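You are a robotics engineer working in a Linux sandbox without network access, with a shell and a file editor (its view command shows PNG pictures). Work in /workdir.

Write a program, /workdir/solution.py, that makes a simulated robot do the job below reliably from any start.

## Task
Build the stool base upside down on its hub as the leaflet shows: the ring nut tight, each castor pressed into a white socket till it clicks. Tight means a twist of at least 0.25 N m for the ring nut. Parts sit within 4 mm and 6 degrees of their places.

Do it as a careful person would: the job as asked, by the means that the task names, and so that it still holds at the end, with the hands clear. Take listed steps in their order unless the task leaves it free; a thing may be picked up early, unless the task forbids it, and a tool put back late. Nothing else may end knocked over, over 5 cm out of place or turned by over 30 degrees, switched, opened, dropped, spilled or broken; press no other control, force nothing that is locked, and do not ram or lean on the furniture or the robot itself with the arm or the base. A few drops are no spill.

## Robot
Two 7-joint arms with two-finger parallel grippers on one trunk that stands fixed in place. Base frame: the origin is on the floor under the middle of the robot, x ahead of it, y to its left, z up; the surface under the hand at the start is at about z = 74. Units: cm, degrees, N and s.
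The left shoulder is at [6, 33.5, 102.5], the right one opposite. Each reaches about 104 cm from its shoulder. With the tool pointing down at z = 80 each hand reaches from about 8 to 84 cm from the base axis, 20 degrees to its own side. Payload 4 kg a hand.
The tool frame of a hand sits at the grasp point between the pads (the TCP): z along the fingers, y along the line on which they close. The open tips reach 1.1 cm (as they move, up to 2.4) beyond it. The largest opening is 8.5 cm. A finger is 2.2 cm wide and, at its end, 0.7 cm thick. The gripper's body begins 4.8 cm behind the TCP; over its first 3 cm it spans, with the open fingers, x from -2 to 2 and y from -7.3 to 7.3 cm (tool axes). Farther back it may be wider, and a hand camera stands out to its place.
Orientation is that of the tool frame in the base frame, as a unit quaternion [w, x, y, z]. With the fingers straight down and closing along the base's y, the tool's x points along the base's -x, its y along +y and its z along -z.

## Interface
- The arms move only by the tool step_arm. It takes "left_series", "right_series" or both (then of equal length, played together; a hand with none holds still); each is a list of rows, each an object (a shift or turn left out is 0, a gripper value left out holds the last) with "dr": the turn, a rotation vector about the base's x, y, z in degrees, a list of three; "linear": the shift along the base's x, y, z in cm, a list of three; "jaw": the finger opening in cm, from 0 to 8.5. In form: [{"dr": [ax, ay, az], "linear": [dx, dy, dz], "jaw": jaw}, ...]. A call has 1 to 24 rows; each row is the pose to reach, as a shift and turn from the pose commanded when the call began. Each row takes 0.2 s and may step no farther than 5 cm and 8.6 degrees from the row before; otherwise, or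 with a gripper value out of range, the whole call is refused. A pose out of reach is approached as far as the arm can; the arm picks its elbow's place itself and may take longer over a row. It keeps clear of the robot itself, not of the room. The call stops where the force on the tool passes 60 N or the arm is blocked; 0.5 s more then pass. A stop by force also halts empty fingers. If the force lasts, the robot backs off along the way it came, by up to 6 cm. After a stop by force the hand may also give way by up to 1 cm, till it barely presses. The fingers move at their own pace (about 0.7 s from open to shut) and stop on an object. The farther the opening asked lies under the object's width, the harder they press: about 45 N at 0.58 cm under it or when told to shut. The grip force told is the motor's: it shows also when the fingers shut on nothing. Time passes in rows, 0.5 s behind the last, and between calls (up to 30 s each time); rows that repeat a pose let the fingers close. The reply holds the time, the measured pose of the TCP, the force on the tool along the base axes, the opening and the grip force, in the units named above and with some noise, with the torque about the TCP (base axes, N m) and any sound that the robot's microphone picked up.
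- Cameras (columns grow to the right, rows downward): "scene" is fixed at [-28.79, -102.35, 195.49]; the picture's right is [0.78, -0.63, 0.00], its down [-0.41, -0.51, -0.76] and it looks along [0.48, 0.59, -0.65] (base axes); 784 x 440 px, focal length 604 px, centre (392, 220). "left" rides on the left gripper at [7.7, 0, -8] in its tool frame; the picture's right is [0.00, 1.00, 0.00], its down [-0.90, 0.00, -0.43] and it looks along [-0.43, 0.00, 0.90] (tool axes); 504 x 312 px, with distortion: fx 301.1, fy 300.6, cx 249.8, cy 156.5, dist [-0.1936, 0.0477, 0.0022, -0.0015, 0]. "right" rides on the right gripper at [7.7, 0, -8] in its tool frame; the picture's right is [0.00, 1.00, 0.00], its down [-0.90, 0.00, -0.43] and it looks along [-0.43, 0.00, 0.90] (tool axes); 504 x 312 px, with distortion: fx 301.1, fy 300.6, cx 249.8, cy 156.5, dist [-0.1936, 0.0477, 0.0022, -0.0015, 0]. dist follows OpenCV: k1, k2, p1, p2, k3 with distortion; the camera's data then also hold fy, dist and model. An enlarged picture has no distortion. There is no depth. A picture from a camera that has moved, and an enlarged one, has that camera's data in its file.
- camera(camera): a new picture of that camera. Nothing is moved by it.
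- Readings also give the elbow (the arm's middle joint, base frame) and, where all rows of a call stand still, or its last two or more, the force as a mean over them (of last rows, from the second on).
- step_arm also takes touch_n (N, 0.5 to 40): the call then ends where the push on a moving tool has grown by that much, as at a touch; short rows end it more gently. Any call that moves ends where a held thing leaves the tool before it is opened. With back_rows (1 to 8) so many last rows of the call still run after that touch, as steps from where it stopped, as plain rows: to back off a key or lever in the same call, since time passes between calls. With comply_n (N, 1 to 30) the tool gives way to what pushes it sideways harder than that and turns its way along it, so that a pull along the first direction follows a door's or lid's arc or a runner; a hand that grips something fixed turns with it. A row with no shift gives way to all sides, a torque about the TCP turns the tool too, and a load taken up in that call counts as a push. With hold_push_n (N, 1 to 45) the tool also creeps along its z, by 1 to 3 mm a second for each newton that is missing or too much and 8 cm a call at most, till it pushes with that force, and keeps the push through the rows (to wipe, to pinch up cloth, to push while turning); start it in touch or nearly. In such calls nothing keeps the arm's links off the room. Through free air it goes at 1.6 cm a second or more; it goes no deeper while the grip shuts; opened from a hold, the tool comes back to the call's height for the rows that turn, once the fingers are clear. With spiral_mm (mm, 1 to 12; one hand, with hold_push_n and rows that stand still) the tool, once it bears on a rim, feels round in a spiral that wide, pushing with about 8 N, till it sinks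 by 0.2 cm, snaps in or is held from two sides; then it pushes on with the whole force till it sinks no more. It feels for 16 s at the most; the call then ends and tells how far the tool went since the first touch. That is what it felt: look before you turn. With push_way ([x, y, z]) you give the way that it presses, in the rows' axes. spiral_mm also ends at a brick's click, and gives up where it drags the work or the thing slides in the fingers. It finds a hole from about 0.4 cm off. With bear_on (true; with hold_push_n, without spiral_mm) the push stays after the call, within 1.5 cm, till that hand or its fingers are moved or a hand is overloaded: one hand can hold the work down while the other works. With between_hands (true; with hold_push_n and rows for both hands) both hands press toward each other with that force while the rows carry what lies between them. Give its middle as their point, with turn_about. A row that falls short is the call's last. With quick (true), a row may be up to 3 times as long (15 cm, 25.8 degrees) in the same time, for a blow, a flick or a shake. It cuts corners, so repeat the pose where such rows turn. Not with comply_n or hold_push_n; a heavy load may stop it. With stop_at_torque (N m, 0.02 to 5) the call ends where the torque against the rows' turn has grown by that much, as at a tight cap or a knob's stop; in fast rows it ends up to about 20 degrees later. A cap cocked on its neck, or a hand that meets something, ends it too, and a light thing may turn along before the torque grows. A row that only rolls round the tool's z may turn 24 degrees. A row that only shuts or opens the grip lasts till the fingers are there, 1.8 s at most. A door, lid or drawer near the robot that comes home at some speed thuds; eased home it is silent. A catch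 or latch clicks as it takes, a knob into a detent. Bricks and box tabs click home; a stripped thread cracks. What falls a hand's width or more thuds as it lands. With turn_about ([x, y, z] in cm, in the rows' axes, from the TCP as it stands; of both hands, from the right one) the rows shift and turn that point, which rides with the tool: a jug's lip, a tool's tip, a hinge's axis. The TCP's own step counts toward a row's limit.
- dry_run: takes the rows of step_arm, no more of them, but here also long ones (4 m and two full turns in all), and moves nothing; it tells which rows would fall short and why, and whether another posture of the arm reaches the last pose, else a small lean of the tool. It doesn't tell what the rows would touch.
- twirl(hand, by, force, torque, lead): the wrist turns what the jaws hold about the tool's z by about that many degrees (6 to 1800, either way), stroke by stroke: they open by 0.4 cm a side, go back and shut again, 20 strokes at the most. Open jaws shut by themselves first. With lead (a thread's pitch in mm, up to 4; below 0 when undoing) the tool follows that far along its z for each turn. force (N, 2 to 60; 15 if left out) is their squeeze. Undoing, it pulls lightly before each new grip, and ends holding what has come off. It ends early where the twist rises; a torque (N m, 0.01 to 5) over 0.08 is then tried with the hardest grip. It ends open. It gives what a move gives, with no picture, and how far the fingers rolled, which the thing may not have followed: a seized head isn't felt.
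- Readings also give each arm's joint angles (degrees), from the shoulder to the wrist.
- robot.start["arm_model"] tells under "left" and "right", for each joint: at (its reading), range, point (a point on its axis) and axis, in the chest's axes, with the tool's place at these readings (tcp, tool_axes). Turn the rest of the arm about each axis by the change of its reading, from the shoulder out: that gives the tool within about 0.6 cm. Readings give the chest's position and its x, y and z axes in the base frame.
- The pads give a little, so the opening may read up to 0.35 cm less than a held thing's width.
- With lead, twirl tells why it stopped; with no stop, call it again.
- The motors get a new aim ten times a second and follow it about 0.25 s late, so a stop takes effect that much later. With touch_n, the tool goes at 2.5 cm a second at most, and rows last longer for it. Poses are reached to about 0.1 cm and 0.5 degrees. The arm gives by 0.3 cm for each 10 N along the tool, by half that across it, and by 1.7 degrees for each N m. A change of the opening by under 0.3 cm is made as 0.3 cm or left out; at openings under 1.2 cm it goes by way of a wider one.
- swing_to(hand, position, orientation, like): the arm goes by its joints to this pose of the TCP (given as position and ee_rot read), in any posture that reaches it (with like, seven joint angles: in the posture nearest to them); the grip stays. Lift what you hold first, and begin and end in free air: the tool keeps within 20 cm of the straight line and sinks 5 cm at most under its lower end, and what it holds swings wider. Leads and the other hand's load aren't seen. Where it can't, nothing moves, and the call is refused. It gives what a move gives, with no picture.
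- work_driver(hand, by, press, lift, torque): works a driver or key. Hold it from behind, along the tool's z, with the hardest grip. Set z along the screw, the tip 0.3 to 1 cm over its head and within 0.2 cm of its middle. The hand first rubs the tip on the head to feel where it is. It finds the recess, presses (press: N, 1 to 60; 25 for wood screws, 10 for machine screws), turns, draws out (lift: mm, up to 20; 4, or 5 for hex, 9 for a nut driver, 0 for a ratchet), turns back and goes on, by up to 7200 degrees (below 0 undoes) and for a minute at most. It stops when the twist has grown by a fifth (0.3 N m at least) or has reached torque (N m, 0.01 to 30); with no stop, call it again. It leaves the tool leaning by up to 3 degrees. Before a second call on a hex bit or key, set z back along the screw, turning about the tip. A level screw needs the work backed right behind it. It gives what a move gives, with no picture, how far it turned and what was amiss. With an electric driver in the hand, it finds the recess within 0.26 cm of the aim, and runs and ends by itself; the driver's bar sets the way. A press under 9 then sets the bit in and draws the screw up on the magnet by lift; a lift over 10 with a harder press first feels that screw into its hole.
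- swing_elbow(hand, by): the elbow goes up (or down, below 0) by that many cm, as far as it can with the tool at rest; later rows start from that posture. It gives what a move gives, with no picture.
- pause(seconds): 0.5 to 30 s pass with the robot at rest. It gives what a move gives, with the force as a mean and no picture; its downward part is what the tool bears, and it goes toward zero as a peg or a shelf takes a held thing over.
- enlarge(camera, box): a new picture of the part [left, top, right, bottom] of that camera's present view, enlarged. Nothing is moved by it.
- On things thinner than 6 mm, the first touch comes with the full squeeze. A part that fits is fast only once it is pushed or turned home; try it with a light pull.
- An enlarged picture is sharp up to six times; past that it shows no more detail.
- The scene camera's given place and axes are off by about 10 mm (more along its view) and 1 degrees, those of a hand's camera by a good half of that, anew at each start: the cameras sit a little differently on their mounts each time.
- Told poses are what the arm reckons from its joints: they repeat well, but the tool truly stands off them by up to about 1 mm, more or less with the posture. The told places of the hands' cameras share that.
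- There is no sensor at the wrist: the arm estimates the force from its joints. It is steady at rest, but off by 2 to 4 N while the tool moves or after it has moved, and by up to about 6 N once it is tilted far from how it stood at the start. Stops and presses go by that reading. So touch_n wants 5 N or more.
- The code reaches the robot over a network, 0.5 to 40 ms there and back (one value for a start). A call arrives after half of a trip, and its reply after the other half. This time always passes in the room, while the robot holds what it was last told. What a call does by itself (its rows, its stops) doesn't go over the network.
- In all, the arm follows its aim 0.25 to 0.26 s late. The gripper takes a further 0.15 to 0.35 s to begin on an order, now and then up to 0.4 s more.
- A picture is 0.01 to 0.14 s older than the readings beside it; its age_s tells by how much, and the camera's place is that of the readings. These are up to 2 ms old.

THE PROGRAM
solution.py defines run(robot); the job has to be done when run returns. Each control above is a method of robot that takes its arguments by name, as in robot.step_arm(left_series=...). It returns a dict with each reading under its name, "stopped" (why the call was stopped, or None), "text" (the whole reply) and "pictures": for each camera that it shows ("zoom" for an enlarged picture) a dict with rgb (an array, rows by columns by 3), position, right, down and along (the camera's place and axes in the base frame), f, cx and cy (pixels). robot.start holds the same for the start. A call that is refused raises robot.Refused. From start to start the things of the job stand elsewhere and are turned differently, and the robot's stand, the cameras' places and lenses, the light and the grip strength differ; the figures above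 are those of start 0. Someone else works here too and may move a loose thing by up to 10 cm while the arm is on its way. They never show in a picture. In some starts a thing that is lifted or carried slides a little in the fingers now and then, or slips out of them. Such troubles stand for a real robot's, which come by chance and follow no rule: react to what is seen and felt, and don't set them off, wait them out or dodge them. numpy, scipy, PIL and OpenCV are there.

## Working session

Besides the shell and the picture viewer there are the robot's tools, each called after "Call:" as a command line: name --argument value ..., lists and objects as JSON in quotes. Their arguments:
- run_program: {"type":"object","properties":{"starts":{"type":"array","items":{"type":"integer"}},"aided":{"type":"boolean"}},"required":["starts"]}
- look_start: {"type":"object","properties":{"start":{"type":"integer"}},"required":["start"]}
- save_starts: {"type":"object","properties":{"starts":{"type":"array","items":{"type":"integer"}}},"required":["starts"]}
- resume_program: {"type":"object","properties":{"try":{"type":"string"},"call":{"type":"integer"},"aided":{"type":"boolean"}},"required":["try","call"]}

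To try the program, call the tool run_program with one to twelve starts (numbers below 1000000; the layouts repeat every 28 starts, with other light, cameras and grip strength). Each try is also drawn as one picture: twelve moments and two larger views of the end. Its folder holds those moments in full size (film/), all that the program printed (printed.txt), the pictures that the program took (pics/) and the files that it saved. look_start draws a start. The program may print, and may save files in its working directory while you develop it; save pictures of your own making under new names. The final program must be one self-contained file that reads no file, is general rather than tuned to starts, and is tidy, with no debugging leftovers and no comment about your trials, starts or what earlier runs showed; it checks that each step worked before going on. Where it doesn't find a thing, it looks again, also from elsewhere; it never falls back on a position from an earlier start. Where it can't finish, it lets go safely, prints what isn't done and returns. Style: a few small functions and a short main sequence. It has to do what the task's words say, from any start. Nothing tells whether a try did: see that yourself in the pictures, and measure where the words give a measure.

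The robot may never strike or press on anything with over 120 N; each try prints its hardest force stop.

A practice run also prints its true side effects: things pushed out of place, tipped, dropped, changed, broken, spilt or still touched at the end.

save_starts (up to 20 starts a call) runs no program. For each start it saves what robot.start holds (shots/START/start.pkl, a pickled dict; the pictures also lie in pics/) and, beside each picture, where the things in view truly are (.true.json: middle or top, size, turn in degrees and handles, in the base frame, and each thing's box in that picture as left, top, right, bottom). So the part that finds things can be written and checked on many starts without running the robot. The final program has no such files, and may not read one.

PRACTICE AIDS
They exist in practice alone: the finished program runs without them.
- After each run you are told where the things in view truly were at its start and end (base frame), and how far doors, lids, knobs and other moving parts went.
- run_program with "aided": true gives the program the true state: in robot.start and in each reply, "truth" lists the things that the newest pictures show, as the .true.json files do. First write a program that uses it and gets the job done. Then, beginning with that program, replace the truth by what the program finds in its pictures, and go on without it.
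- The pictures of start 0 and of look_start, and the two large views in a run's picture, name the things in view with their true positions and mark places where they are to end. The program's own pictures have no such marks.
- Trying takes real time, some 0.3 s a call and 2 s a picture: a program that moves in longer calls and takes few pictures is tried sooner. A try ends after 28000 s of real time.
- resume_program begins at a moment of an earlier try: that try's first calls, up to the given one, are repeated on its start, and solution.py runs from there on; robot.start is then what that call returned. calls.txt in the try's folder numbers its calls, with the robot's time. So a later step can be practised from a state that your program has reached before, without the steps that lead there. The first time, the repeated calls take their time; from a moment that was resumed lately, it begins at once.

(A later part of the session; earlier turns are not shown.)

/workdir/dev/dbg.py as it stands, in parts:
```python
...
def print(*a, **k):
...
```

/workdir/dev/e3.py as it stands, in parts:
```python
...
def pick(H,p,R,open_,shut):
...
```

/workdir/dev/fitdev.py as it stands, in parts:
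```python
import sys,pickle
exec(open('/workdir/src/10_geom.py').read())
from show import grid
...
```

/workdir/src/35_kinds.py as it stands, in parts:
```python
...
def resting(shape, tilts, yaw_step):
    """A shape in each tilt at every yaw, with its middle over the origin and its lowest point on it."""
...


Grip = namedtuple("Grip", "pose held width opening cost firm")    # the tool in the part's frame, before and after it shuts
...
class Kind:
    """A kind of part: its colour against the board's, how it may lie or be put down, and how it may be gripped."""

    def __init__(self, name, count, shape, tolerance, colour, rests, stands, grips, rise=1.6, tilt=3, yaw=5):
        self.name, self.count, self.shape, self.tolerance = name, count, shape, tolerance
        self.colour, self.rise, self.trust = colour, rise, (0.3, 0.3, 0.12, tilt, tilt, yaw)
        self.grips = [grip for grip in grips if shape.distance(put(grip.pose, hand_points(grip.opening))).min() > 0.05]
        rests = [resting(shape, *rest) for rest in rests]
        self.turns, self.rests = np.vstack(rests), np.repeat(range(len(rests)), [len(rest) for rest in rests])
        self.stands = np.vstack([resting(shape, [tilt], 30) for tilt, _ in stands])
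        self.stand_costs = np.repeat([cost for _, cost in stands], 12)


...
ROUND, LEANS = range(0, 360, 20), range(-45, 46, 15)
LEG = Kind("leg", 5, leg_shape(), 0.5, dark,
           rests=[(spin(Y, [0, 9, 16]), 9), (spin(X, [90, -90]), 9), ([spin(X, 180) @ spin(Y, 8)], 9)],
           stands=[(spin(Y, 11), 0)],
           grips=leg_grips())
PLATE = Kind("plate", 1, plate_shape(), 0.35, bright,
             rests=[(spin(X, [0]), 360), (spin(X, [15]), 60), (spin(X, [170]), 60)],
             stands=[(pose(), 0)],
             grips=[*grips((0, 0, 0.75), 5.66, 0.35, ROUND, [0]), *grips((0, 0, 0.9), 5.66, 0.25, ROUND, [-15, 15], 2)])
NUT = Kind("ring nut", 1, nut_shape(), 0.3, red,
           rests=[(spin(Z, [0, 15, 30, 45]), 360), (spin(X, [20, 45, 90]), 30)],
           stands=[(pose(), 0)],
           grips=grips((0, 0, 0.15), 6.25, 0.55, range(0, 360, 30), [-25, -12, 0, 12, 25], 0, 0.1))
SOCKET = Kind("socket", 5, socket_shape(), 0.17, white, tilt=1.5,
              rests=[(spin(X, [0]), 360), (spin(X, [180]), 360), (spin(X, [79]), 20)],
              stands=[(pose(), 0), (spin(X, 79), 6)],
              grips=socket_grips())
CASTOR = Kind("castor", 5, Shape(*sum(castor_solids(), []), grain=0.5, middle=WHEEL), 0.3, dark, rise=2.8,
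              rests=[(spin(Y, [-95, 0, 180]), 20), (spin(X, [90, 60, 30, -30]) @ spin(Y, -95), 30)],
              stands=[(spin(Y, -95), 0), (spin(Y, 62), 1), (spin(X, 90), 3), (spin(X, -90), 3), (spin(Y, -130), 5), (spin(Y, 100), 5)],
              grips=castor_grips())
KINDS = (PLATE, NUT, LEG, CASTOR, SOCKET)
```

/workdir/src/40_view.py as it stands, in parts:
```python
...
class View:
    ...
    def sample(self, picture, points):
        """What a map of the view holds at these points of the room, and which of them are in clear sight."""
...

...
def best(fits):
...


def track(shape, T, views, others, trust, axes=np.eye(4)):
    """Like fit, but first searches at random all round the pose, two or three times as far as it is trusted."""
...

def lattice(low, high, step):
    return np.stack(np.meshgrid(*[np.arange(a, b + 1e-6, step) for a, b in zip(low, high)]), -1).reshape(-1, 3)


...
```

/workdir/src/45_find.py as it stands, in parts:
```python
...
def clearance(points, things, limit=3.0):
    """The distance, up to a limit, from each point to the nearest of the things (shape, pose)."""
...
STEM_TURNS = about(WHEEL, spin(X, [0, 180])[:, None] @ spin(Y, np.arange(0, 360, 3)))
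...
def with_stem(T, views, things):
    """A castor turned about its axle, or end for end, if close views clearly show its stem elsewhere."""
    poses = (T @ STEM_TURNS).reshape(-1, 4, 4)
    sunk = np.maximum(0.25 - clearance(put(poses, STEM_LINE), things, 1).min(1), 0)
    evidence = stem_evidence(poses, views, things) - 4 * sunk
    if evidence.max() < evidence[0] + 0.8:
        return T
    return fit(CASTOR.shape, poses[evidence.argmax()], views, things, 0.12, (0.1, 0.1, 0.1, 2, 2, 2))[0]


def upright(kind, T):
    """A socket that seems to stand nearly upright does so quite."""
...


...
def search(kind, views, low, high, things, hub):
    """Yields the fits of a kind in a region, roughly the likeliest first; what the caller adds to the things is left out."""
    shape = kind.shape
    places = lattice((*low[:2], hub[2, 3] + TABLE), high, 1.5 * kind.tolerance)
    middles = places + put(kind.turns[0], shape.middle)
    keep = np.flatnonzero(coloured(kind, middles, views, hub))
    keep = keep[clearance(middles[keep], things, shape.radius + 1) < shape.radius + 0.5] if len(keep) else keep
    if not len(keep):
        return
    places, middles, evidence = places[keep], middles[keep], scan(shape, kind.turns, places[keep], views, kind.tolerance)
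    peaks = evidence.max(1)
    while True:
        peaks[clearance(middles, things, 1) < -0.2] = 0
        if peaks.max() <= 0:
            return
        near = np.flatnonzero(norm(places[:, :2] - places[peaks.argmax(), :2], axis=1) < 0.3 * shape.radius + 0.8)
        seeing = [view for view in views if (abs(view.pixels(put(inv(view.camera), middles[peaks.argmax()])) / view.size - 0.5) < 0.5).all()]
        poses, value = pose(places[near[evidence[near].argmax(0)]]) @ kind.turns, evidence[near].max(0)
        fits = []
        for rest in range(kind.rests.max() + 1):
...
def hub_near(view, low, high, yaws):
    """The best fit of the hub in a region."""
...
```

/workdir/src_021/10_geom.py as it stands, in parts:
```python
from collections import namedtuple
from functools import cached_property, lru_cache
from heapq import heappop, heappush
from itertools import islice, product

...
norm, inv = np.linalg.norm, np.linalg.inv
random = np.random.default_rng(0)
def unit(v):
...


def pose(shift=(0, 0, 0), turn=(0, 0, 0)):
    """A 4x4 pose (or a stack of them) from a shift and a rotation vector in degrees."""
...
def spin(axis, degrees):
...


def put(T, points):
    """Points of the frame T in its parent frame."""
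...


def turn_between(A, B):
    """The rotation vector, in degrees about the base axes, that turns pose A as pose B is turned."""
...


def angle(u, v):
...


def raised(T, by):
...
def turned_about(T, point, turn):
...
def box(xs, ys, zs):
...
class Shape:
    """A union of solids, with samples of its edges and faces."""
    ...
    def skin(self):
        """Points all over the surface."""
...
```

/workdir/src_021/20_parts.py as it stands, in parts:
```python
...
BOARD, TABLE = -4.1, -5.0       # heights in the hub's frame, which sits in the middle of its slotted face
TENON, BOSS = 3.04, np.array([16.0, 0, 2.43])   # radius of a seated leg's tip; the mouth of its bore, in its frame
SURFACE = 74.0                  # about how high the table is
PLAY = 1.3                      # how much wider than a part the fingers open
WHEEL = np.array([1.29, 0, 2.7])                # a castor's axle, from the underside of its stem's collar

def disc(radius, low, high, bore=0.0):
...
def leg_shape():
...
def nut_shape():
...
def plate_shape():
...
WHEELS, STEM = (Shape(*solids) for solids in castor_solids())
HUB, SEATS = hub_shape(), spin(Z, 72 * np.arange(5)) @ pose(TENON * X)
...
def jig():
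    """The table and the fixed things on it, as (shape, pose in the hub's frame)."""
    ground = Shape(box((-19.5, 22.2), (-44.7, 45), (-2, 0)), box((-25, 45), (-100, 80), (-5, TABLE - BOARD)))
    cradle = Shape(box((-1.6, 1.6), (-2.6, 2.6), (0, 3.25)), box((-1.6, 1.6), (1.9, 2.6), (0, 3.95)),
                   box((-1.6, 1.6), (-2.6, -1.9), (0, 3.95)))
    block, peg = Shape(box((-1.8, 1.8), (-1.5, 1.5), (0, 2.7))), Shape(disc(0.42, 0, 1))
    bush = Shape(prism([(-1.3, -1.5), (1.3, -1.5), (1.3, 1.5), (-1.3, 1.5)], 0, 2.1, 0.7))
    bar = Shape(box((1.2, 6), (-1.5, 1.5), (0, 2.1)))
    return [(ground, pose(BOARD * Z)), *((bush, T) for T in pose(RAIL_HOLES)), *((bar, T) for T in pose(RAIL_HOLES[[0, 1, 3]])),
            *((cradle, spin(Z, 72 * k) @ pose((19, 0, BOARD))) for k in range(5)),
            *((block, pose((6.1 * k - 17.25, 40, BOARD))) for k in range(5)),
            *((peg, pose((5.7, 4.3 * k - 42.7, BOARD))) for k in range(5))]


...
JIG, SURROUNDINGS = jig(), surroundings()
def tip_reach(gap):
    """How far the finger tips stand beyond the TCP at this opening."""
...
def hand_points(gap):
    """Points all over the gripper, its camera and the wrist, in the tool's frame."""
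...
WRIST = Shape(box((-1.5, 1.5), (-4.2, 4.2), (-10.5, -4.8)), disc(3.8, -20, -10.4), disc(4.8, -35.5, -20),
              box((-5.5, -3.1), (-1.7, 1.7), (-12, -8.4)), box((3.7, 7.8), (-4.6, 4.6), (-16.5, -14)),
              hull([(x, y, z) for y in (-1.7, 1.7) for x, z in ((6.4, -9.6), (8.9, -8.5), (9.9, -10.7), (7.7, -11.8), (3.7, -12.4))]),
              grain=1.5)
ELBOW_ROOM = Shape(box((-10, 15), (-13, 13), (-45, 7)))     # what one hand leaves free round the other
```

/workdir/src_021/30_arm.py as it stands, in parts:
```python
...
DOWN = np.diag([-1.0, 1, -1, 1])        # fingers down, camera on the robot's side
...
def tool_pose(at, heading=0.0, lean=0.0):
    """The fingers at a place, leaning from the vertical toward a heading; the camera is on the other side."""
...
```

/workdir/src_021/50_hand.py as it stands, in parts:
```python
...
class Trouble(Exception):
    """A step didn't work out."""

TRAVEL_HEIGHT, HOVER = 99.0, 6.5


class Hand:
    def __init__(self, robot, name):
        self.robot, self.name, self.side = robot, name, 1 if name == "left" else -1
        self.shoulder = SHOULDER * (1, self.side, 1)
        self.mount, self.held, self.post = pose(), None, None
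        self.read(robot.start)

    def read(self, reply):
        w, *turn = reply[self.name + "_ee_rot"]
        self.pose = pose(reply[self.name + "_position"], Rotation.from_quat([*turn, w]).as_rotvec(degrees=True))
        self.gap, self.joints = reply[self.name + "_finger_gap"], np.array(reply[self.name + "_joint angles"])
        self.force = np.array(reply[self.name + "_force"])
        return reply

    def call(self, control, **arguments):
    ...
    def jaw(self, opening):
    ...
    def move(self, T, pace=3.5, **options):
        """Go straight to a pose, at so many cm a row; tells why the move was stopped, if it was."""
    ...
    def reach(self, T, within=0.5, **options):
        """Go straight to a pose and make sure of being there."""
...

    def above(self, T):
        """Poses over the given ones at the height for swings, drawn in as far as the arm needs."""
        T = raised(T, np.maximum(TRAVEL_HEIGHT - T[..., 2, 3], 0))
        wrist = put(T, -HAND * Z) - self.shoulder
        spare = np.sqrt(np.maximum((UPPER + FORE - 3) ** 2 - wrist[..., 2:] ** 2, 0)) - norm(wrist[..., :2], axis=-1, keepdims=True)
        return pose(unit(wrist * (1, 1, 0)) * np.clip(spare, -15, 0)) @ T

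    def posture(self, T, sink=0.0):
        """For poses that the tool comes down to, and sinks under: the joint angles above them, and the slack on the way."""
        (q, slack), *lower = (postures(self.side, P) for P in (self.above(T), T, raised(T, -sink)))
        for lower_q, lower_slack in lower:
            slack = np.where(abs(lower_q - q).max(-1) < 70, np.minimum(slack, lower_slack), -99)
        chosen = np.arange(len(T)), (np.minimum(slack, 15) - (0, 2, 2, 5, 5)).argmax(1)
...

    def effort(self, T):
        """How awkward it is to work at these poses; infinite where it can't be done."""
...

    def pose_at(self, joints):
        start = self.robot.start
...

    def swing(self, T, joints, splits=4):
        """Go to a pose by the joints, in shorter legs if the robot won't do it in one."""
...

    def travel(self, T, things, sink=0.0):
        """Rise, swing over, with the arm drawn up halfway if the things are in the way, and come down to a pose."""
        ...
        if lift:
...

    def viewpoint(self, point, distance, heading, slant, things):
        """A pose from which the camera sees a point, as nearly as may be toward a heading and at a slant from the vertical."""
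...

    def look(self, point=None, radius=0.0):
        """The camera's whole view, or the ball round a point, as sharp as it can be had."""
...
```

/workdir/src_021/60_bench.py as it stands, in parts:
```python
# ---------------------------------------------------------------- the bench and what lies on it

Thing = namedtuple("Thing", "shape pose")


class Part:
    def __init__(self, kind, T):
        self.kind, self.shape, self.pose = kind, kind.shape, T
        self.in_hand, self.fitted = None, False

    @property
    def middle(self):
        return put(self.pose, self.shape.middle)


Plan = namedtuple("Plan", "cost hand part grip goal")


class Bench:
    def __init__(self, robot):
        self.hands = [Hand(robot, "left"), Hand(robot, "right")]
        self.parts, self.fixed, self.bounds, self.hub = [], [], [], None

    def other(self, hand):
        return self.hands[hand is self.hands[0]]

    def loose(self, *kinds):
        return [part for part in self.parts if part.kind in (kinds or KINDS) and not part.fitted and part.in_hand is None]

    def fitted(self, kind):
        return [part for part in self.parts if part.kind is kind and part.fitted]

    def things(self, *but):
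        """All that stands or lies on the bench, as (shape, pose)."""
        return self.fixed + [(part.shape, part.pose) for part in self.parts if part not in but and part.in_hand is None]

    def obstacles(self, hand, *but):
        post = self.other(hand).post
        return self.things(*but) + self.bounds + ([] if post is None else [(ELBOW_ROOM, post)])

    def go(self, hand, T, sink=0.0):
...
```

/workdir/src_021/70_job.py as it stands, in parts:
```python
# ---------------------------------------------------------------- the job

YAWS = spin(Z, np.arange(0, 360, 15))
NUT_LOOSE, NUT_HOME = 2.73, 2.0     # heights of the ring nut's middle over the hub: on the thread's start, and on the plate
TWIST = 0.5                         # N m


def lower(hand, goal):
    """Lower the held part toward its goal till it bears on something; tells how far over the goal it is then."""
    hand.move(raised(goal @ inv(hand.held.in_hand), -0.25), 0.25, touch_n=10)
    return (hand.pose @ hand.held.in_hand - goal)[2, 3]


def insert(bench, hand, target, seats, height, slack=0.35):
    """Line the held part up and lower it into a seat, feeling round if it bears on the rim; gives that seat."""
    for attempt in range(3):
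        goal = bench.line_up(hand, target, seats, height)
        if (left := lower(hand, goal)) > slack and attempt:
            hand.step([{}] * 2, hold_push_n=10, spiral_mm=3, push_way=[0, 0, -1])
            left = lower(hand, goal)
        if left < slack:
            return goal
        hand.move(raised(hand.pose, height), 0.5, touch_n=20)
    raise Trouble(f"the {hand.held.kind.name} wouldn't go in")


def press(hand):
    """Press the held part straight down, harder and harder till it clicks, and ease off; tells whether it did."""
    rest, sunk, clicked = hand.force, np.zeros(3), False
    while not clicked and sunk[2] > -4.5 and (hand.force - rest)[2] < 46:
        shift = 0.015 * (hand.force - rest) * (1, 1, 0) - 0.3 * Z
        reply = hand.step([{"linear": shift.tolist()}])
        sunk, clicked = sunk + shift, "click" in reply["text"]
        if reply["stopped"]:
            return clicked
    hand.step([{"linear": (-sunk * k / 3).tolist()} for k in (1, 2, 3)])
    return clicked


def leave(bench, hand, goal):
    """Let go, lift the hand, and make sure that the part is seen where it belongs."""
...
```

```bash
cd /workdir; python3 - <<'EOF'
def edit(p, *pairs):
    s=open(p).read()
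    for a,b in pairs:
        if isinstance(a,tuple):
            i=s.index(a[0]); j=s.index(a[1],i) if a[1] else len(s); s=s[:i]+b+s[j:]
        else:
            assert s.count(a)==1,(p,a,s.count(a)); s=s.replace(a,b)
    open(p,'w').write(s)

edit('src/10_geom.py', ("from collections import namedtuple\n","from collections import namedtuple\nfrom contextlib import suppress\nfrom copy import copy\n"))
edit('src/20_parts.py',
 ("    bar = Shape(box((1.2, 6), (-1.5, 1.5), (0, 2.1)))\n    return [(ground, pose(BOARD * Z)), *((bush",
  "    bar, post = Shape(box((1.2, 6), (-1.5, 1.5), (0, 2.1))), Shape(disc(1.8, -1, 2.8))\n    return [(ground, pose(BOARD * Z)), (post, pose()),\n            *((bush"),
 ("WHEEL = np.array(", "NUT_LOOSE, NUT_HOME = 2.73, 2.0                 # heights of the ring nut's middle: on the thread's start, and on the plate\nWHEEL = np.array("))
edit('src/35_kinds.py',
 ('''    """A kind of part: its colour against the board's, how it may lie or be put down, and how it may be gripped."""

    def __init__(self, name, count, shape, tolerance, colour, rests, stands, grips, rise=1.6, tilt=3, yaw=5):
        self.name, self.count, self.shape, self.tolerance = name, count, shape, tolerance
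        self.colour, self.rise, self.trust = colour, rise, (0.3, 0.3, 0.12, tilt, tilt, yaw)
''','''    """A kind of part: its colour against the board's, how it may lie, be put down and be gripped, and where it belongs."""

    def __init__(self, name, count, shape, tolerance, colour, rests, stands, grips, seats, base=None, rise=1.6, tilt=3):
        self.name, self.count, self.shape, self.tolerance = name, count, shape, tolerance
        self.seats, self.base = seats, base         # its poses in the frame of the hub, or of a part of another kind
        self.colour, self.rise, self.trust = colour, rise, (0.3, 0.3, 0.12, tilt, tilt, 5)
'''),
 ('leg_shape(), 0.5, dark,','leg_shape(), 0.5, dark, seats=SEATS,'),
 ('plate_shape(), 0.35, bright,','plate_shape(), 0.35, bright, seats=[pose()],'),
 ('nut_shape(), 0.3, red,','nut_shape(), 0.3, red, seats=[pose(NUT_HOME * Z)],'),
 ('white, tilt=1.5,','white, seats=[pose(BOSS)], base=LEG, tilt=1.5,'),
 ('0.3, dark, rise=2.8,','0.3, dark,\n              seats=[pose(0.41 * Z)], base=SOCKET, rise=2.8,'))
edit('src/40_view.py',
 ('def lattice(low, high, step):','''def aligned(view, shape, T, others, trust=0.2):
    """A view shifted so that it shows a shape just at this pose, if it shows it at all."""
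    seen, support = track(shape, T, [view], others, (trust, trust, trust, 0.1, 0.1, 0.1))
    view = copy(view)
    if support > 0.4:
        view.told = pose((T - seen)[:3, 3]) @ view.told
    return view


def lattice(low, high, step):'''))
edit('src/45_find.py',
 ("    poses = (T @ STEM_TURNS).reshape(-1, 4, 4)\n    sunk","    poses, views = (T @ STEM_TURNS).reshape(-1, 4, 4), [aligned(view, WHEELS, T, things) for view in views]\n    sunk"),
 ("    peaks = evidence.max(1)\n","    peaks = evidence.max(1) / (1 + sum(view.sample(view.clear, middles)[1] for view in views))\n"))
edit('src/50_hand.py',
 ("TRAVEL_HEIGHT, HOVER = 99.0, 6.5\n","TRAVEL_HEIGHT, HOVER = SURFACE + 19, 6.5\nCLUTTER = SURFACE + 8.5         # how high things may reach whose place isn't known\n"),
 ("        self.mount, self.held, self.post = pose(), None, None\n",
  "        self.post = tool_pose((38, 48 * self.side, 112), 0, 10)     # where it waits and watches\n"
  "        self.mount, self.drift = pose(), pose()                     # the camera's error, and what is left of that at the post\n"
  "        self.held, self.clicked = None, False\n"),
 ('''        self.force = np.array(reply[self.name + "_force"])
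''','''        self.force = np.array(reply[self.name + "_force"])
        self.clicked |= any(line.startswith("heard") and "snap" in line for line in reply["text"].splitlines())
'''),
 ('''    def above(self, T):
        """Poses over the given ones at the height for swings, drawn in as far as the arm needs."""
        T = raised(T, np.maximum(TRAVEL_HEIGHT - T[..., 2, 3], 0))''','''    def above(self, T, height=TRAVEL_HEIGHT):
        """Poses over the given ones at the height for swings, drawn in as far as the arm needs."""
        T = raised(T, np.maximum(height - T[..., 2, 3], 0))'''),
 ("def posture(self, T, sink=0.0):","def posture(self, T, sink=0.0, height=TRAVEL_HEIGHT):"),
 ("for P in (self.above(T), T, raised(T, -sink))","for P in (self.above(T, height), T, raised(T, -sink))"),
 ('''    def pose_at(self, joints):''','''    def sweep(self, T, grip):
        """Points that the hand passes as it comes down to a pose and shuts in a grip."""
        way = np.array([T, raised(T, HOVER), (raised(T, HOVER) + self.above(T)) / 2, self.above(T)])
        return np.vstack([put(T, hand_points(grip.width)), *put(way, hand_points(grip.opening))])

    def pose_at(self, joints):'''),
 (('    def travel(self','    def viewpoint'),'''    def route(self, joints, lift, things):
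        """The room on a swing to these joint angles, with the arm drawn up halfway by so many degrees, and its angles there."""
        halfway = (self.joints + joints) / 2 - lift * np.eye(7)[1]
        path = self.pose_at(np.vstack([np.linspace(self.joints, halfway, 9), np.linspace(halfway, joints, 9)])[1:-1])
        points = put(path, self.points())
        return min(clearance(points, things, 2.5).min(), points[..., 2].min() - CLUTTER) - lift / 50, lift, halfway

    def travel(self, T, things, sink=0.0):
        """Rise, swing over as high as the things ask for, and come down to a pose."""
        for height in (TRAVEL_HEIGHT, TRAVEL_HEIGHT + 7):
            self.reach(self.above(self.pose, height), 1.5)
            joints = self.posture(T[None], sink, height)[0][0]
            room, lift, halfway = max(self.route(joints, lift, things) for lift in (0, 12, 25, 40))
            if room > 1:
                break
        if lift:
            self.swing(self.pose_at(halfway[None])[0], halfway)
        self.swing(self.above(T, height), joints)
        self.reach(T)

'''))

open('src/60_bench.py','w').write('''
# ---------------------------------------------------------------- the bench and what lies on it

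class Part:
    def __init__(self, kind, shape, T):
        self.kind, self.shape, self.pose = kind, shape, T
        self.in_hand, self.fitted = None, False

    @property
    def middle(self):
        return put(self.pose, self.shape.middle)

    def sits_at(self, T):
        return norm((self.pose - T)[:3, 3]) < 0.4 and angle(self.pose[:3, 2], T[:3, 2]) < 5


Plan = namedtuple("Plan", "cost hand part grip goal")
HINDRANCE, TIGHT = 25, 0.08     # the cost of moving a part out of the way; the least room for the fingers


class Bench:
    def __init__(self, robot):
        self.hands = [Hand(robot, "left"), Hand(robot, "right")]
        self.parts, self.fixed, self.bounds, self.hub = [], [], [], None
        self.ghosts = []        # parts that weren't what or where they seemed
        self.setbacks = 0       # how often the present step has failed; with each the choice of grips varies more

    def other(self, hand):
        return self.hands[hand is self.hands[0]]

    def loose(self, *kinds):
        return [part for part in self.parts if part.kind in (kinds or KINDS) and not part.fitted and part.in_hand is None]

    def fitted(self, kind):
        return [part for part in self.parts if part.kind is kind and part.fitted]

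    def forget(self, part):
        self.parts.remove(part)
        self.ghosts.append(part)

    def vacancies(self, kind):
        """The empty seats of a kind, as (the part that bears it, the pose on that), the farthest first."""
        bases = self.fitted(kind.base) if kind.base else [Part(None, HUB, self.hub)]
        return [(base, seat) for base in sorted(bases, key=lambda base: -base.middle[0]) for seat in kind.seats
                if all(norm((part.pose - base.pose @ seat)[:3, 3]) > 2 for part in self.fitted(kind))]

    def things(self, *but):
        """All that stands or lies on the bench, as (shape, pose)."""
        things = self.fixed + [(part.shape, part.pose) for part in self.parts if part.in_hand is None]
        return [(shape, T) for shape, T in things if all(T is not part.pose for part in but)]

    def obstacles(self, hand, *but):
        return self.things(*but) + self.bounds + [(ELBOW_ROOM, self.other(hand).post)]

    def park(self, hand):
        if norm(hand.pose - hand.post) > 1:
            hand.travel(hand.post, self.things() + self.bounds)
            hand.jaw(8.5)

    def go(self, hand, T, sink=0.0):
        """Send the other hand to its post, and this one to a pose."""
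        self.park(self.other(hand))
        hand.travel(T, self.obstacles(hand), sink)

    def face(self, hand, point, distance, heading, slant):
        """Turn an empty hand's camera on a point; a heading above 0 looks outward on the hand's own side."""
        self.go(hand, hand.viewpoint(point, distance, heading * hand.side, slant, self.obstacles(hand)))
        hand.jaw(8.5)
        return hand

    # ------------------------------------------------------------ looking

    def find_hub(self):
        for hand, x, y in ((0, 64, 3), (1, 64, -8), (0, 62, 20), (1, 62, -22)):
            view = self.face(self.hands[hand], np.array([x, y, SURFACE]), 44, 180, 5).look()
            T, support = hub_near(view, (45, -35, SURFACE - TABLE - 0.9), (90, 35, SURFACE - TABLE + 1), np.arange(-36, 36, 8))
            if support > 0.55:
                return self.set_hub(pose(T[:3, 3], turn_between(pose(), T) * Z))
        raise Trouble("the hub wasn't found")

    def set_hub(self, hub):
        self.hub = hub
        self.fixed = [(shape, hub @ T) for shape, T in JIG] + [(HUB, hub)]
        self.bounds = [(shape, hub @ T) for shape, T in SURROUNDINGS]

    def calibrate(self):
        """Calibrate both cameras on the hub, and choose the posts from which they watch it."""
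        at, sightings = self.hub[:3, 3], []
        for hand, (heading, slant) in product(self.hands, ((-200, 8), (-100, 22), (-25, 42))):
            view = self.face(hand, at, 28, heading, slant).look()
            T, support = hub_near(view, at - 1.8, at + 1.9, turn_between(pose(), self.hub)[2:])
            sightings += [(view, T)] * (support > 0.55)
        if any(sum(view.hand is hand for view, _ in sightings) < 2 for hand in self.hands):
            raise Trouble("the hub wasn't seen well enough")
        self.set_hub(calibrate(self.hub, sightings))
        for hand in self.hands:
            hand.post = hand.viewpoint(at + 2 * Z, 57, -72 * hand.side, 56, self.bounds)

    def survey(self):
        """Find the hub and the parts."""
        self.find_hub()
        self.calibrate()
        at = self.hub[:3, 3]
        views = [self.face(hand, at + (x, y * hand.side, -3), 42, heading, slant).look() for hand in self.hands[::-1]
                 for x, y, heading, slant in ((-5, 32, -25, 30), (-2, 36, 70, 30), (-1, 42, 180, 5), (-1, 17, 180, 5))]
        for kind in KINDS:
            self.spot(kind, views, at + (-25, -62, 0), at + (24, 55, TABLE + kind.rise))
        for hand in self.hands[::-1]:
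            self.park(hand)
        for hand in self.hands:
            view = hand.look(at, 7)
            hand.drift = aligned(view, HUB, self.hub, self.things(Part(None, HUB, self.hub)), 0.3).told @ inv(view.told)

    def spot(self, kind, views, low, high):
        """Add the missing parts of a kind that the views show in a region."""
        def missing():
            return kind.count - sum(part.kind is kind for part in self.parts)
        things = self.things()
        for T, support in islice(search(kind, views, low, high, things, self.hub), 2 * missing() + 8 if missing() else 0):
            part = Part(kind, kind.shape, upright(kind, T))
            if support > 0.48 + 0.05 * sum(ghost.kind is kind and norm(ghost.middle - part.middle) < 2 for ghost in self.ghosts):
                self.parts.append(part)
                things.append((kind.shape, T))
            if not missing():
                return

    def look_round(self, point):
        """Look afresh at what lies round a point; parts that have found their seats by themselves count as fitted."""
        spot = np.r_[point[:2], self.hub[2, 3] + BOARD]
        hand = self.hands[int(spot[1] < self.hub[1, 3] / 2)]
        views = [self.face(hand, spot, 38, heading, slant).look() for heading, slant in ((-30, 30), (60, 30), (180, 5))]
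        for part in self.loose():
            if norm(part.middle - spot) < 15 and not self.inspect(part, views, 0.45):
                self.forget(part)
        for kind in KINDS:
            self.spot(kind, views, spot - (19, 19, 0), spot + (19, 19, 7.5))
        for part in self.loose(LEG, PLATE, SOCKET):
            part.fitted = any(part.sits_at(base.pose @ seat) for base, seat in self.vacancies(part.kind))

    def look_for(self, kind, near):
        """Look round a place, and then farther and farther from it, till a further part of a kind is found."""
        spots = put(self.hub, lattice((-12, -48, BOARD), (12, 48, BOARD), 24))
        count = sum(part.kind is kind for part in self.parts)
        for spot in [near, *spots[np.argsort(norm(spots - near, axis=1))]]:
            with suppress(NoView):
                self.look_round(spot)
            if sum(part.kind is kind for part in self.parts) > count:
                return
        raise Trouble(f"a {kind.name} is missing")

    def sight(self, hand, point, radius):
        """Close views of a point from the working hand, and from the other one at its post."""
        near, far = hand.look(point, radius), self.other(hand).look(point, radius)
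        far.screens += [*near.screens, (WRIST, hand.pose)]
        far.told = far.hand.drift @ far.told
        return [near, far]

    def inspect(self, part, views, least):
        """Bring a part's pose up to date; tells whether the views show it there."""
        starts = upright(part.kind, part.pose) @ spin(Z, [0, 15, 30, 45] if part.kind is NUT else [0])
        T, support = best(track(part.shape, start, views, self.things(part), part.kind.trust) for start in starts)
        if support > least:
            part.pose = T
        return support > least

    def register(self, base, views, part, T):
        """The views aligned on the base for a part at the pose T; the base's pose, unless it is the hub, is brought up to date."""
        things = self.things(base, part) + [(part.shape, T)]
        if base.shape is not HUB:
            seen, support = track(base.shape, base.pose, views, things, (0.3, 0.3, 0.12, 0.1, 0.1, 0.1))
            base.pose = seen if support > 0.4 else base.pose
        return [aligned(view, base.shape, base.pose, things, 0.15) for view in views]

    def in_fingers(self, hand, views):
        """Bring up to date how the held part, which may slide or turn, sits between the pads; tells whether the views show it."""
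        part, things, trust = hand.held, self.things(), np.array([0.35, 0.15, 0.35, 1.5, 5, 1.5])
        T, pads = hand.pose @ part.in_hand, put(hand.pose, (tip_reach(hand.gap) - 0.6) * Z)
        fits = [track(part.shape, T, views, things, trust, hand.pose)]
        if fits[0][1] < 0.65:
            fits += [track(part.shape, turned_about(T, pads, turn * hand.pose[:3, 1]), views, things, trust * (2, 1, 2, 1, 1, 1), hand.pose)
                     for turn in (-40, -25, -12, 0, 12, 25, 40)]
        T, support = best(fits)
        if support > 0.48:
            part.in_hand = inv(hand.pose) @ (with_stem(T, views, things) if part.kind is CASTOR else T)
        return support > 0.48

    # ------------------------------------------------------------ planning

    def in_the_way(self, points, margin, *but):
        return [part for part in self.loose() if part not in but and clearance(points, [(part.shape, part.pose)], margin + 0.1).min() < margin]

    def covers(self, part, T):
        """The loose parts that lie over a part at a pose."""
        return self.in_the_way(put(raised(T, np.arange(1, 5)), part.shape.skin), 0, part)

    def blockers(self, part, goal):
        return self.in_the_way(put(goal, part.shape.skin), 1, part)

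    def hindrances(self, plan):
        """The loose parts that have to go before a plan can be carried out."""
        _, hand, part, grip, goal = plan
        points = np.vstack([hand.sweep(part.pose @ grip.pose, grip), hand.sweep(goal @ grip.held, grip)])
        return self.covers(part, part.pose) + self.blockers(part, goal) + self.in_the_way(points, TIGHT, part)

    def crowding(self, hand, part, T, grip):
        """The cost of the lack of room for a grip on a part, with the tool at a pose."""
        points, hindrances = hand.sweep(T, grip), []
        room = clearance(points, self.obstacles(hand, part), 1.5).min()
        if room < TIGHT and (hindrances := self.in_the_way(points, TIGHT, part)):
            room = clearance(points, self.obstacles(hand, part, *hindrances), 1.5).min()
        return 0.6 / room - 0.4 + HINDRANCE * len(hindrances) if room >= TIGHT else np.inf

    def picks(self, part, start, firm=True):
        """The ways (cost, hand, grip) to take hold of a part that lies at a pose."""
        grips = [grip for grip in part.kind.grips if grip.firm >= firm]
        poses, covered, found = start @ np.array([grip.pose for grip in grips]), HINDRANCE * len(self.covers(part, start)), []
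        for hand in self.hands:
            costs = hand.effort(poses) + 8 * poses[:, 2, 1] ** 2 + [grip.cost for grip in grips]
            costs, easy = costs + random.uniform(0, 1.5 * self.setbacks, len(grips)), 0
            for i in np.argsort(costs)[:250]:
                if costs[i] < np.inf and easy < 70 and (crowding := self.crowding(hand, part, poses[i], grips[i])) < np.inf:
                    found.append((costs[i] + crowding + covered, hand, grips[i]))
                    easy += crowding < HINDRANCE
        return found

    def plans(self, part, picks, goals, goal_costs=0):
        """Yields for each goal that a part can be brought to the easiest way to do so, the easiest goal first."""
        queue, met = [], set()
        for hand in self.hands:
            if own := [k for k, pick in enumerate(picks) if pick[1] is hand]:
                costs = hand.effort(goals @ np.array([picks[k][2].held for k in own])[:, None]) + goal_costs
                queue += [(picks[own[k]][0] + costs[k, g], own[k], g, False) for k, g in zip(*np.nonzero(costs < np.inf))]
        queue = sorted(queue)[:1500]
        while queue:
            cost, k, g, checked = heappop(queue)
            _, hand, grip = picks[k]
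            if g not in met and not checked:
                heappush(queue, (cost + self.crowding(hand, part, goals[g] @ grip.held, grip), k, g, True))
            elif g not in met and cost < np.inf:
                met.add(g)
                yield Plan(cost, hand, part, grip, goals[g])

    def plan(self, part, start, goals):
        costs = [HINDRANCE * len(self.blockers(part, goal)) for goal in goals]
        return next(self.plans(part, self.picks(part, start), goals, costs), None)

    def handiest(self, hand, goals, goal_costs=0):
        """The goal that the held part is most easily brought to as it is held."""
        part, held = hand.held, inv(hand.held.in_hand)
        grip = Grip(held, held, hand.gap, hand.gap + PLAY, 0, True)
        for plan in self.plans(part, [(0, hand, grip)], goals, goal_costs):
            if self.crowding(hand, part, plan.goal @ held, grip) < HINDRANCE:
                return plan.goal
        raise Trouble(f"the {part.kind.name} can't be brought to its place as it is held")

    def free_places(self, part):
        """Poses, with their costs, in which a part can be put down on the board clear of all else and of the stool."""
        stands, stand_costs = part.kind.stands, part.kind.stand_costs
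        if part.in_hand is not None:
            anyhow = resting(part.shape, [pose(turn=turn_between(pose(), DOWN @ part.in_hand))], 30)
            stands, stand_costs = np.vstack([stands, anyhow]), np.r_[stand_costs, np.full(len(anyhow), 20)]
        taken = self.things(part)[1:] + self.bounds + [(LEG.shape, seat) for seat in self.hub @ SEATS]
        spots, chosen, poses, costs = put(self.hub, lattice((-15, -39, BOARD), (12, 40, BOARD), 3)), [], [], []
        far = norm(spots - put(self.hub, (-14, 0, 0)), axis=1) + 6 * (9 - clearance(spots, taken, 9))
        for spot in spots[np.argsort(far)]:
            if len(chosen) < 5 and all(norm(spot - other) > 10 for other in chosen):
                points = put(pose(spot) @ stands, part.shape.skin[::3])
                inside = (abs(put(inv(self.hub), points)[..., :2] - (1.3, 0)) < (20, 44)).all((1, 2))
                if (free := inside & (clearance(points, taken).min(1) > 1.5)).any():
                    chosen.append(spot)
                    poses.extend(pose(spot) @ stands[free])
                    costs.extend(stand_costs[free])
        return np.reshape(poses, (-1, 4, 4)), np.array(costs)

    # ------------------------------------------------------------ handling

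    def grab(self, plan):
        """Pick a part up as planned, unless a close look shows that it lies otherwise."""
        _, hand, part, grip, _ = plan
        expected = part.pose
        self.go(hand, raised(part.pose @ grip.pose, HOVER), HOVER)
        hand.jaw(8.5)
        views = self.sight(hand, part.middle, part.shape.radius + 1)
        if not self.inspect(part, views[:1], 0.53):
            self.forget(part)
            self.look_for(part.kind, part.middle)
            return False
        if part.kind is CASTOR:
            part.pose = with_stem(part.pose, views, self.things(part))
        elif part.kind is not LEG:
            part.pose = part.pose @ spin(Z, (60 if part.kind is NUT else 1) * np.round(turn_between(inv(expected) @ part.pose, pose())[2]
                                                                                       / (60 if part.kind is NUT else 1)))
        T = part.pose @ grip.pose
        if norm(turn_between(expected, part.pose)) > 12 or clearance(hand.sweep(T, grip), self.things(part)).min() < 0:
            return False
        hand.jaw(grip.opening)
        hand.reach(raised(T, 3.5), 0.15)
        hand.move(T, 0.5, touch_n=12)
        if norm((hand.pose - T)[:3, 3]) > 0.4:
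            raise Trouble(f"the fingers met something over the {part.kind.name}")
        hand.jaw(0)
        if abs(hand.gap - grip.width) > (0.35 if grip.firm and grip.opening < grip.width + PLAY + 0.1 else 0.9):
            hand.jaw(grip.opening)
            raise Trouble(f"the {part.kind.name} wasn't caught")
        hand.held, hand.clicked, part.in_hand = part, False, inv(grip.held)
        hand.reach(raised(T, HOVER), pace=1)
        return True

    def let_go(self, hand):
        part, hand.held = hand.held, None
        part.pose, part.in_hand = hand.pose @ part.in_hand, None
        hand.jaw(hand.gap + PLAY)

    def put_down(self, hand, goal):
        """Lay the held part down at a goal or, if it proves to sit otherwise in the fingers, at any free place."""
        part, expected = hand.held, hand.held.in_hand
        self.go(hand, raised(goal @ inv(expected), 4), 4)
        self.in_fingers(hand, self.sight(hand, put(hand.pose @ expected, part.shape.middle), part.shape.radius + 1.5))
        if norm(turn_between(expected, part.in_hand)) > 12:
            goal = self.handiest(hand, *self.free_places(part))
            self.go(hand, raised(goal @ inv(part.in_hand), 4), 4)
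        hand.move(raised(goal @ inv(part.in_hand), -0.1), 0.3, touch_n=10)
        self.let_go(hand)
        hand.reach(raised(hand.pose, HOVER))

    def set_aside(self, part, goals=None, depth=2):
        """Move a part, or what hinders that, to a free place, if it may be to one from which it is easily brought to a goal."""
        def total(plan):
            onward = goals is not None and self.plan(part, plan.goal, goals)
            return plan.cost + (onward.cost if onward else 50)
        plans = self.plans(part, self.picks(part, part.pose, False), *self.free_places(part))
        if not (plan := min(islice(plans, 1 if goals is None else 24), key=total, default=None)):
            return False
        if hindrances := self.hindrances(plan):
            return depth > 0 and any(self.set_aside(other, None, depth - 1) for other in hindrances)
        if self.grab(plan):
            self.put_down(plan.hand, plan.goal)
        return True

    def fetch(self, kind, goals):
        """Take up a part of a kind in a grip that suits one of the goals, first moving it or other parts as needed."""
        for _ in range(10):
            if not self.loose(kind):
                self.look_for(kind, self.hub[:3, 3])
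            parts = self.loose(kind)
            plan = min(filter(None, (self.plan(part, part.pose, goals) for part in parts)), key=lambda plan: plan.cost, default=None)
            hindrances = self.hindrances(plan) if plan else []
            if plan and not hindrances:
                if self.grab(plan):
                    return plan
            elif not any(self.set_aside(part, goals if part in parts else None) for part in hindrances + parts):
                for part in parts:
                    self.forget(part)
                break
        raise Trouble(f"no {kind.name} could be picked up")

    def line_up(self, hand, base, seats, height):
        """Bring the held part to a height over one of its seats in the base's frame, going by both cameras; gives that seat."""
        part, seat = hand.held, None
        for _ in range(7):
            if fresh := seat is None:
                seat = inv(base.pose) @ self.handiest(hand, base.pose @ seats)
                self.go(hand, raised(base.pose @ seat @ inv(part.in_hand), height + 2.5), height + 2.5)
            expected, goal = hand.pose @ part.in_hand, base.pose @ seat
            views = self.sight(hand, (expected + goal)[:3, 3] / 2, min(part.shape.radius, 4.5) + 2 + 1.5 * fresh)
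            if not self.in_fingers(hand, self.register(base, views, part, expected)):
                raise Trouble(f"the {part.kind.name} can't be made out in the fingers")
            T = hand.pose @ part.in_hand
            if norm(turn_between(expected, T)) > 12:
                seat = None
                continue
            if part.kind is not LEG:
                seat = seat @ spin(Z, turn_between(pose(), inv(goal) @ T)[2])
            goal = base.pose @ seat
            hand.reach(raised(goal @ inv(part.in_hand), height), 0.15)
            if not fresh and norm((T - goal)[:2, 3]) + norm(turn_between(T, goal)) / 10 < 0.3:
                return seat
        raise Trouble(f"the {part.kind.name} couldn't be lined up")

    def release(self, hand):
        """Lift a hand off its work and put down what it still holds."""
        hand.call("pause", seconds=1)
        if hand.held and hand.gap < 1:
            self.let_go(hand)
        if hand.pose[2, 3] < TRAVEL_HEIGHT - 2:
            hand.move(raised(hand.pose, HOVER), 0.5, touch_n=20)
        if hand.held:
            self.put_down(hand, self.handiest(hand, *self.free_places(hand.held)))

    def recover(self):
        """After a trouble: empty the hands, and look afresh where they were and for what they have lost."""
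        for hand in self.hands:
            part, place = hand.held, hand.pose[:3, 3]
            lost = part and hand.call("pause", seconds=1) and hand.gap < 1
            self.release(hand)
            if lost:
                self.parts.remove(part)
                self.look_for(part.kind, place)
            elif part or place[2] < TRAVEL_HEIGHT:
                self.look_round(place)
''')
EOF
```

```text
(no output)
```

```bash
cd /workdir; python3 - <<'EOF'
def edit(p, *pairs):
    s=open(p).read()
    for a,b in pairs:
        if isinstance(a,tuple):
            i=s.index(a[0]); j=s.index(a[1],i) if a[1] else len(s); s=s[:i]+b+s[j:]
        else:
            assert s.count(a)==1,(p,a,s.count(a)); s=s.replace(a,b)
    open(p,'w').write(s)
open('dev/ed.py','w').write('''def edit(p, *pairs):
    s=open(p).read()
    for a,b in pairs:
        if isinstance(a,tuple):
            i=s.index(a[0]); j=s.index(a[1],i) if a[1] else len(s); s=s[:i]+b+s[j:]
        else:
            assert s.count(a)==1,(p,a,s.count(a)); s=s.replace(a,b)
    open(p,'w').write(s)
''')
edit('src/60_bench.py',
 (('        elif part.kind is not LEG:\n            part.pose = part.pose @ spin','        T = part.pose @ grip.pose\n'),''),
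 ('[0, 15, 30, 45] if part.kind is NUT','[0, -15, 15, 30] if part.kind is NUT'),
 ("            with suppress(NoView):\n                self.look_round(spot)\n","            self.look_round(spot)\n"),
 ("self.parts, self.fixed, self.bounds, self.hub = [], [], [], None\n","self.parts, self.fixed, self.bounds = [], [], []\n        self.hub = self.hub_part = None\n"),
 ("[Part(None, HUB, self.hub)]","[self.hub_part]"),
 ("self.things(Part(None, HUB, self.hub))","self.things(self.hub_part)"),
 ("        self.hub = hub\n","        self.hub, self.hub_part = hub, Part(None, HUB, hub)\n"),
 ("        if base.shape is not HUB:","        if base is not self.hub_part:"),
 (("    def release(self",None),'''    def release(self, hand):
        """Lift a hand off its work and put down what it still holds; gives the part that it has lost, if any."""
        hand.call("pause", seconds=1)
        if lost := hand.gap < 1 and hand.held:
            self.let_go(hand)
            self.parts.remove(lost)
        if hand.pose[2, 3] < TRAVEL_HEIGHT - 2:
            hand.move(raised(hand.pose, HOVER), 0.5, touch_n=20)
        if hand.held:
            self.put_down(hand, self.handiest(hand, *self.free_places(hand.held)))
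        return lost

    def recover(self):
        """After a trouble: empty the hands, and look afresh where they were at work and for what they have lost."""
        for hand in self.hands:
            place, at_work = hand.pose[:3, 3], hand.held or hand.pose[2, 3] < TRAVEL_HEIGHT
            if lost := self.release(hand):
                self.look_for(lost.kind, place)
            elif at_work:
                self.look_round(place)
'''))
open('src/70_job.py','w').write('''

# ---------------------------------------------------------------- the job

YAWS = spin(Z, np.arange(0, 360, 15))
TWIST = 0.5     # N m, for the ring nut


def lower(hand, goal):
    """Lower the held part toward its goal till it bears on something; tells how far over the goal it is then."""
    hand.move(raised(goal @ inv(hand.held.in_hand), -0.25), 0.25, touch_n=10)
    return (hand.pose @ hand.held.in_hand - goal)[2, 3]


def insert(bench, hand, base, seats, height, slack=0.35):
    """Line the held part up and lower it into a seat, feeling round if it bears on the rim; gives that seat."""
    for attempt in range(3):
        seat = bench.line_up(hand, base, seats, height)
        if (left := lower(hand, base.pose @ seat)) > slack and attempt:
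            hand.step([{}] * 2, hold_push_n=10, spiral_mm=3, push_way=[0, 0, -1])
            left = lower(hand, base.pose @ seat)
        if left < slack or hand.clicked:
            return seat
        hand.move(raised(hand.pose, height), 0.5, touch_n=20)
    raise Trouble(f"the {hand.held.kind.name} wouldn't go in")


def press(hand):
    """Press the held part down, harder each time, till it clicks. The aim leans inward, as the arm gives outward."""
    way = 0.17 * unit((hand.shoulder - hand.pose[:3, 3]) * (1, 1, 0)) - Z
    for preload, force in ((0, 25), (0, 40), (1, 40)):
        if preload and not hand.clicked:
            hand.step([{"linear": (preload * way).tolist()}])
        if not hand.clicked:
            hand.step([{"linear": (0.3 * k * way).tolist()} for k in range(1, 25)], touch_n=force)
    if not hand.clicked:
        raise Trouble(f"the {hand.held.kind.name} didn't click")


def back_off(hand):
    hand.reach(raised(hand.pose, HOVER), pace=2)
    hand.jaw(8.5)


def confirm(bench, hand, part, base, seat):
    """Make sure, from other sides too if need be, that a part is seen in its seat."""
    for heading in (None, -40, 150):
        part.pose = base.pose @ seat
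        if heading:
            bench.face(hand, part.middle, 28, heading, 25)
        views = bench.register(base, bench.sight(hand, part.middle, part.shape.radius + 3), part, part.pose)
        if bench.inspect(part, views, 0.48) and part.sits_at(base.pose @ seat):
            return
    raise Trouble(f"the {part.kind.name} doesn't sit in its place")


def leave(bench, hand, base, seat):
    """Let go of a part, lift the hand and make sure that it has stayed in its seat; gives it."""
    part = hand.held
    bench.let_go(hand)
    back_off(hand)
    confirm(bench, hand, part, base, seat)
    return part


def clear_seats(bench):
    """Move aside what lies where the legs are to go."""
    for _ in range(8):
        blockers = bench.in_the_way(put(bench.hub @ SEATS, LEG.shape.skin), 2, *bench.loose(LEG))
        if not any(bench.set_aside(part) for part in blockers):
            return


def fit_leg(bench):
    clear_seats(bench)
    _, hand, _, _, goal = bench.fetch(LEG, np.array([bench.hub @ seat for _, seat in bench.vacancies(LEG)]))
    seat = insert(bench, hand, bench.hub_part, inv(bench.hub) @ goal[None], 4.3)
    leave(bench, hand, bench.hub_part, seat).fitted = True


def lay_plate(bench):
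    hand = bench.fetch(PLATE, bench.hub @ YAWS).hand
    leave(bench, hand, bench.hub_part, insert(bench, hand, bench.hub_part, YAWS, 4)).fitted = True


def start_nut(bench):
    """Lay the ring nut on the thread, unless it is there; gives it."""
    for nut in bench.loose(NUT):
        if norm(nut.middle - put(bench.hub, (NUT_LOOSE + NUT_HOME) / 2 * Z)) < 0.8:
            return nut
    seats = raised(YAWS, NUT_LOOSE + 0.2)
    hand = bench.fetch(NUT, bench.hub @ seats).hand
    return leave(bench, hand, bench.hub_part, raised(insert(bench, hand, bench.hub_part, seats, 2), -0.2))


def screw_nut(bench):
    nut = start_nut(bench)
    grips = tool_pose(put(bench.hub, (NUT_LOOSE + 1.4) * Z), np.arange(0, 360, 30))
    _, hand, T = min(((effort, hand, T) for hand in bench.hands for effort, T in zip(hand.effort(grips), grips)), key=lambda way: way[0])
    bench.go(hand, raised(T, 4), 4)
    hand.jaw(7.6)
    hand.reach(T, 0.15, pace=0.5, touch_n=12)
    if not any("torque" in str(hand.call("twirl", hand=hand.name, by=720, force=15, torque=TWIST, lead=2.5)["stopped"]) for _ in range(4)):
        raise Trouble("the ring nut doesn't get tight")
    back_off(hand)
    confirm(bench, hand, nut, bench.hub_part, NUT.seats[0])
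    nut.fitted = True


def fit_socket(bench):
    leg, seat = bench.vacancies(SOCKET)[0]
    seats = raised(seat @ YAWS, 1)          # the fingers let it drop the last bit
    hand = bench.fetch(SOCKET, leg.pose @ seats).hand
    leave(bench, hand, leg, raised(insert(bench, hand, leg, seats, 1.8, 0.45), -1)).fitted = True


def fit_castor(bench):
    socket, seat = bench.vacancies(CASTOR)[0]
    _, hand, castor, _, _ = bench.fetch(CASTOR, socket.pose @ seat @ YAWS)
    seat = insert(bench, hand, socket, seat @ YAWS, 2.7, 0.8)
    press(hand)
    bench.let_go(hand)
    castor.pose, castor.fitted = socket.pose @ seat, True
    back_off(hand)


def persist(bench, step, kind=None):
    """Do a step, as long as it is still called for; after a trouble, sort things out and try again."""
    for bench.setbacks in range(10):
        try:
            if bench.setbacks:
                bench.recover()
            if kind is None or bench.vacancies(kind):
                step(bench)
            return
        except Trouble as trouble:
            print(f"{step.__name__}: {trouble}")
    raise Trouble(f"{step.__name__} failed time and again")


STEPS = ((LEG, fit_leg), (PLATE, lay_plate), (NUT, screw_nut), (SOCKET, fit_socket), (CASTOR, fit_castor))


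def run(robot):
    bench = Bench(robot)
    try:
        persist(bench, Bench.survey)
        for kind, step in STEPS:
            while bench.vacancies(kind):
                persist(bench, step, kind)
        print("The stool base is built.")
    except Trouble as trouble:
        left = [f"{count} x {kind.name}" for kind, _ in STEPS if (count := kind.count - len(bench.fitted(kind)))]
        print(f"Gave up, as {trouble}. Not fitted: {', '.join(left)}.")
    for hand in bench.hands:
        with suppress(Trouble):
            bench.release(hand)
        with suppress(Trouble):
            bench.park(hand)
''')
EOF
python3 - <<'EOF'
import re,numpy as np,glob
for f in sorted(glob.glob('/workdir/runs/021_start[01267]/log.txt')):
    L=open(f).read().split('\n');cur=[]
    for l in L:
        m=re.search(r"\] (l|r) step_ 1 \{'linear': \[(.*?), (.*?), -0.3\]\}.*-> \[(.*?)\] g .* F \[(.*?)\]",l)
        if m: cur.append((m[1],float(m[2]),float(m[3]),np.array(m[4].split(),float),np.array(m[5].split(),float)))
        elif cur:
            if len(cur)>4:
                h=cur[0][0];p=cur[0][3];d=np.array([6,33 if h=='l' else -33])-p[:2];d/=np.linalg.norm(d);n=np.array([-d[1],d[0]])
                k=len(cur)-2;s=np.array([sum(c[1] for c in cur[:k]),sum(c[2] for c in cur[:k])]);F=cur[k-1][4]-cur[0][4]
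                print(f[-14:-8],h,p,'n',k,'shift/z in %.2f side %.2f'%(s@d/(.3*k),s@n/(.3*k)),'F in %.0f side %.0f z %.0f'%(F[:2]@d,F[:2]@n,F[2]),'moved',(cur[k-1][3]-p).round(2))
            cur=[]
EOF
```

```text
start0 l [84.67  8.58 85.03] n 10 shift/z in 0.17 side -0.01 F in 3 side -0 z 21 moved [-0.04  0.02 -0.2 ]
start0 r [74.16 25.54 85.2 ] n 9 shift/z in 0.13 side -0.01 F in 4 side -1 z 18 moved [ 0.04  0.04 -0.09]
start0 r [ 72.65 -12.98  85.13] n 12 shift/z in 0.15 side 0.02 F in 3 side 0 z 37 moved [ 0.02 -0.02 -0.21]
start0 r [53.31 16.57 84.95] n 14 shift/z in 0.18 side 0.04 F in 0 side -1 z 34 moved [-0.03 -0.09 -0.9 ]
start0 r [53.09 -5.32 85.4 ] n 14 shift/z in 0.09 side 0.06 F in 0 side -1 z 34 moved [ 0.08 -0.06 -1.79]
start0 r [53.32 -3.76 86.05] n 14 shift/z in 0.22 side 0.04 F in -1 side 1 z 38 moved [ 0.12 -0.19 -1.23]
start0 l [53.12 -1.79 85.88] n 14 shift/z in 0.11 side -0.02 F in -0 side -0 z 30 moved [ 0.03 -0.03 -1.83]Traceback (most recent call last):
  File "<stdin>", line 6, in <module>
ValueError: could not convert string to float: "0.05, -2.99], 'dr': [0.29, -2.48"
```

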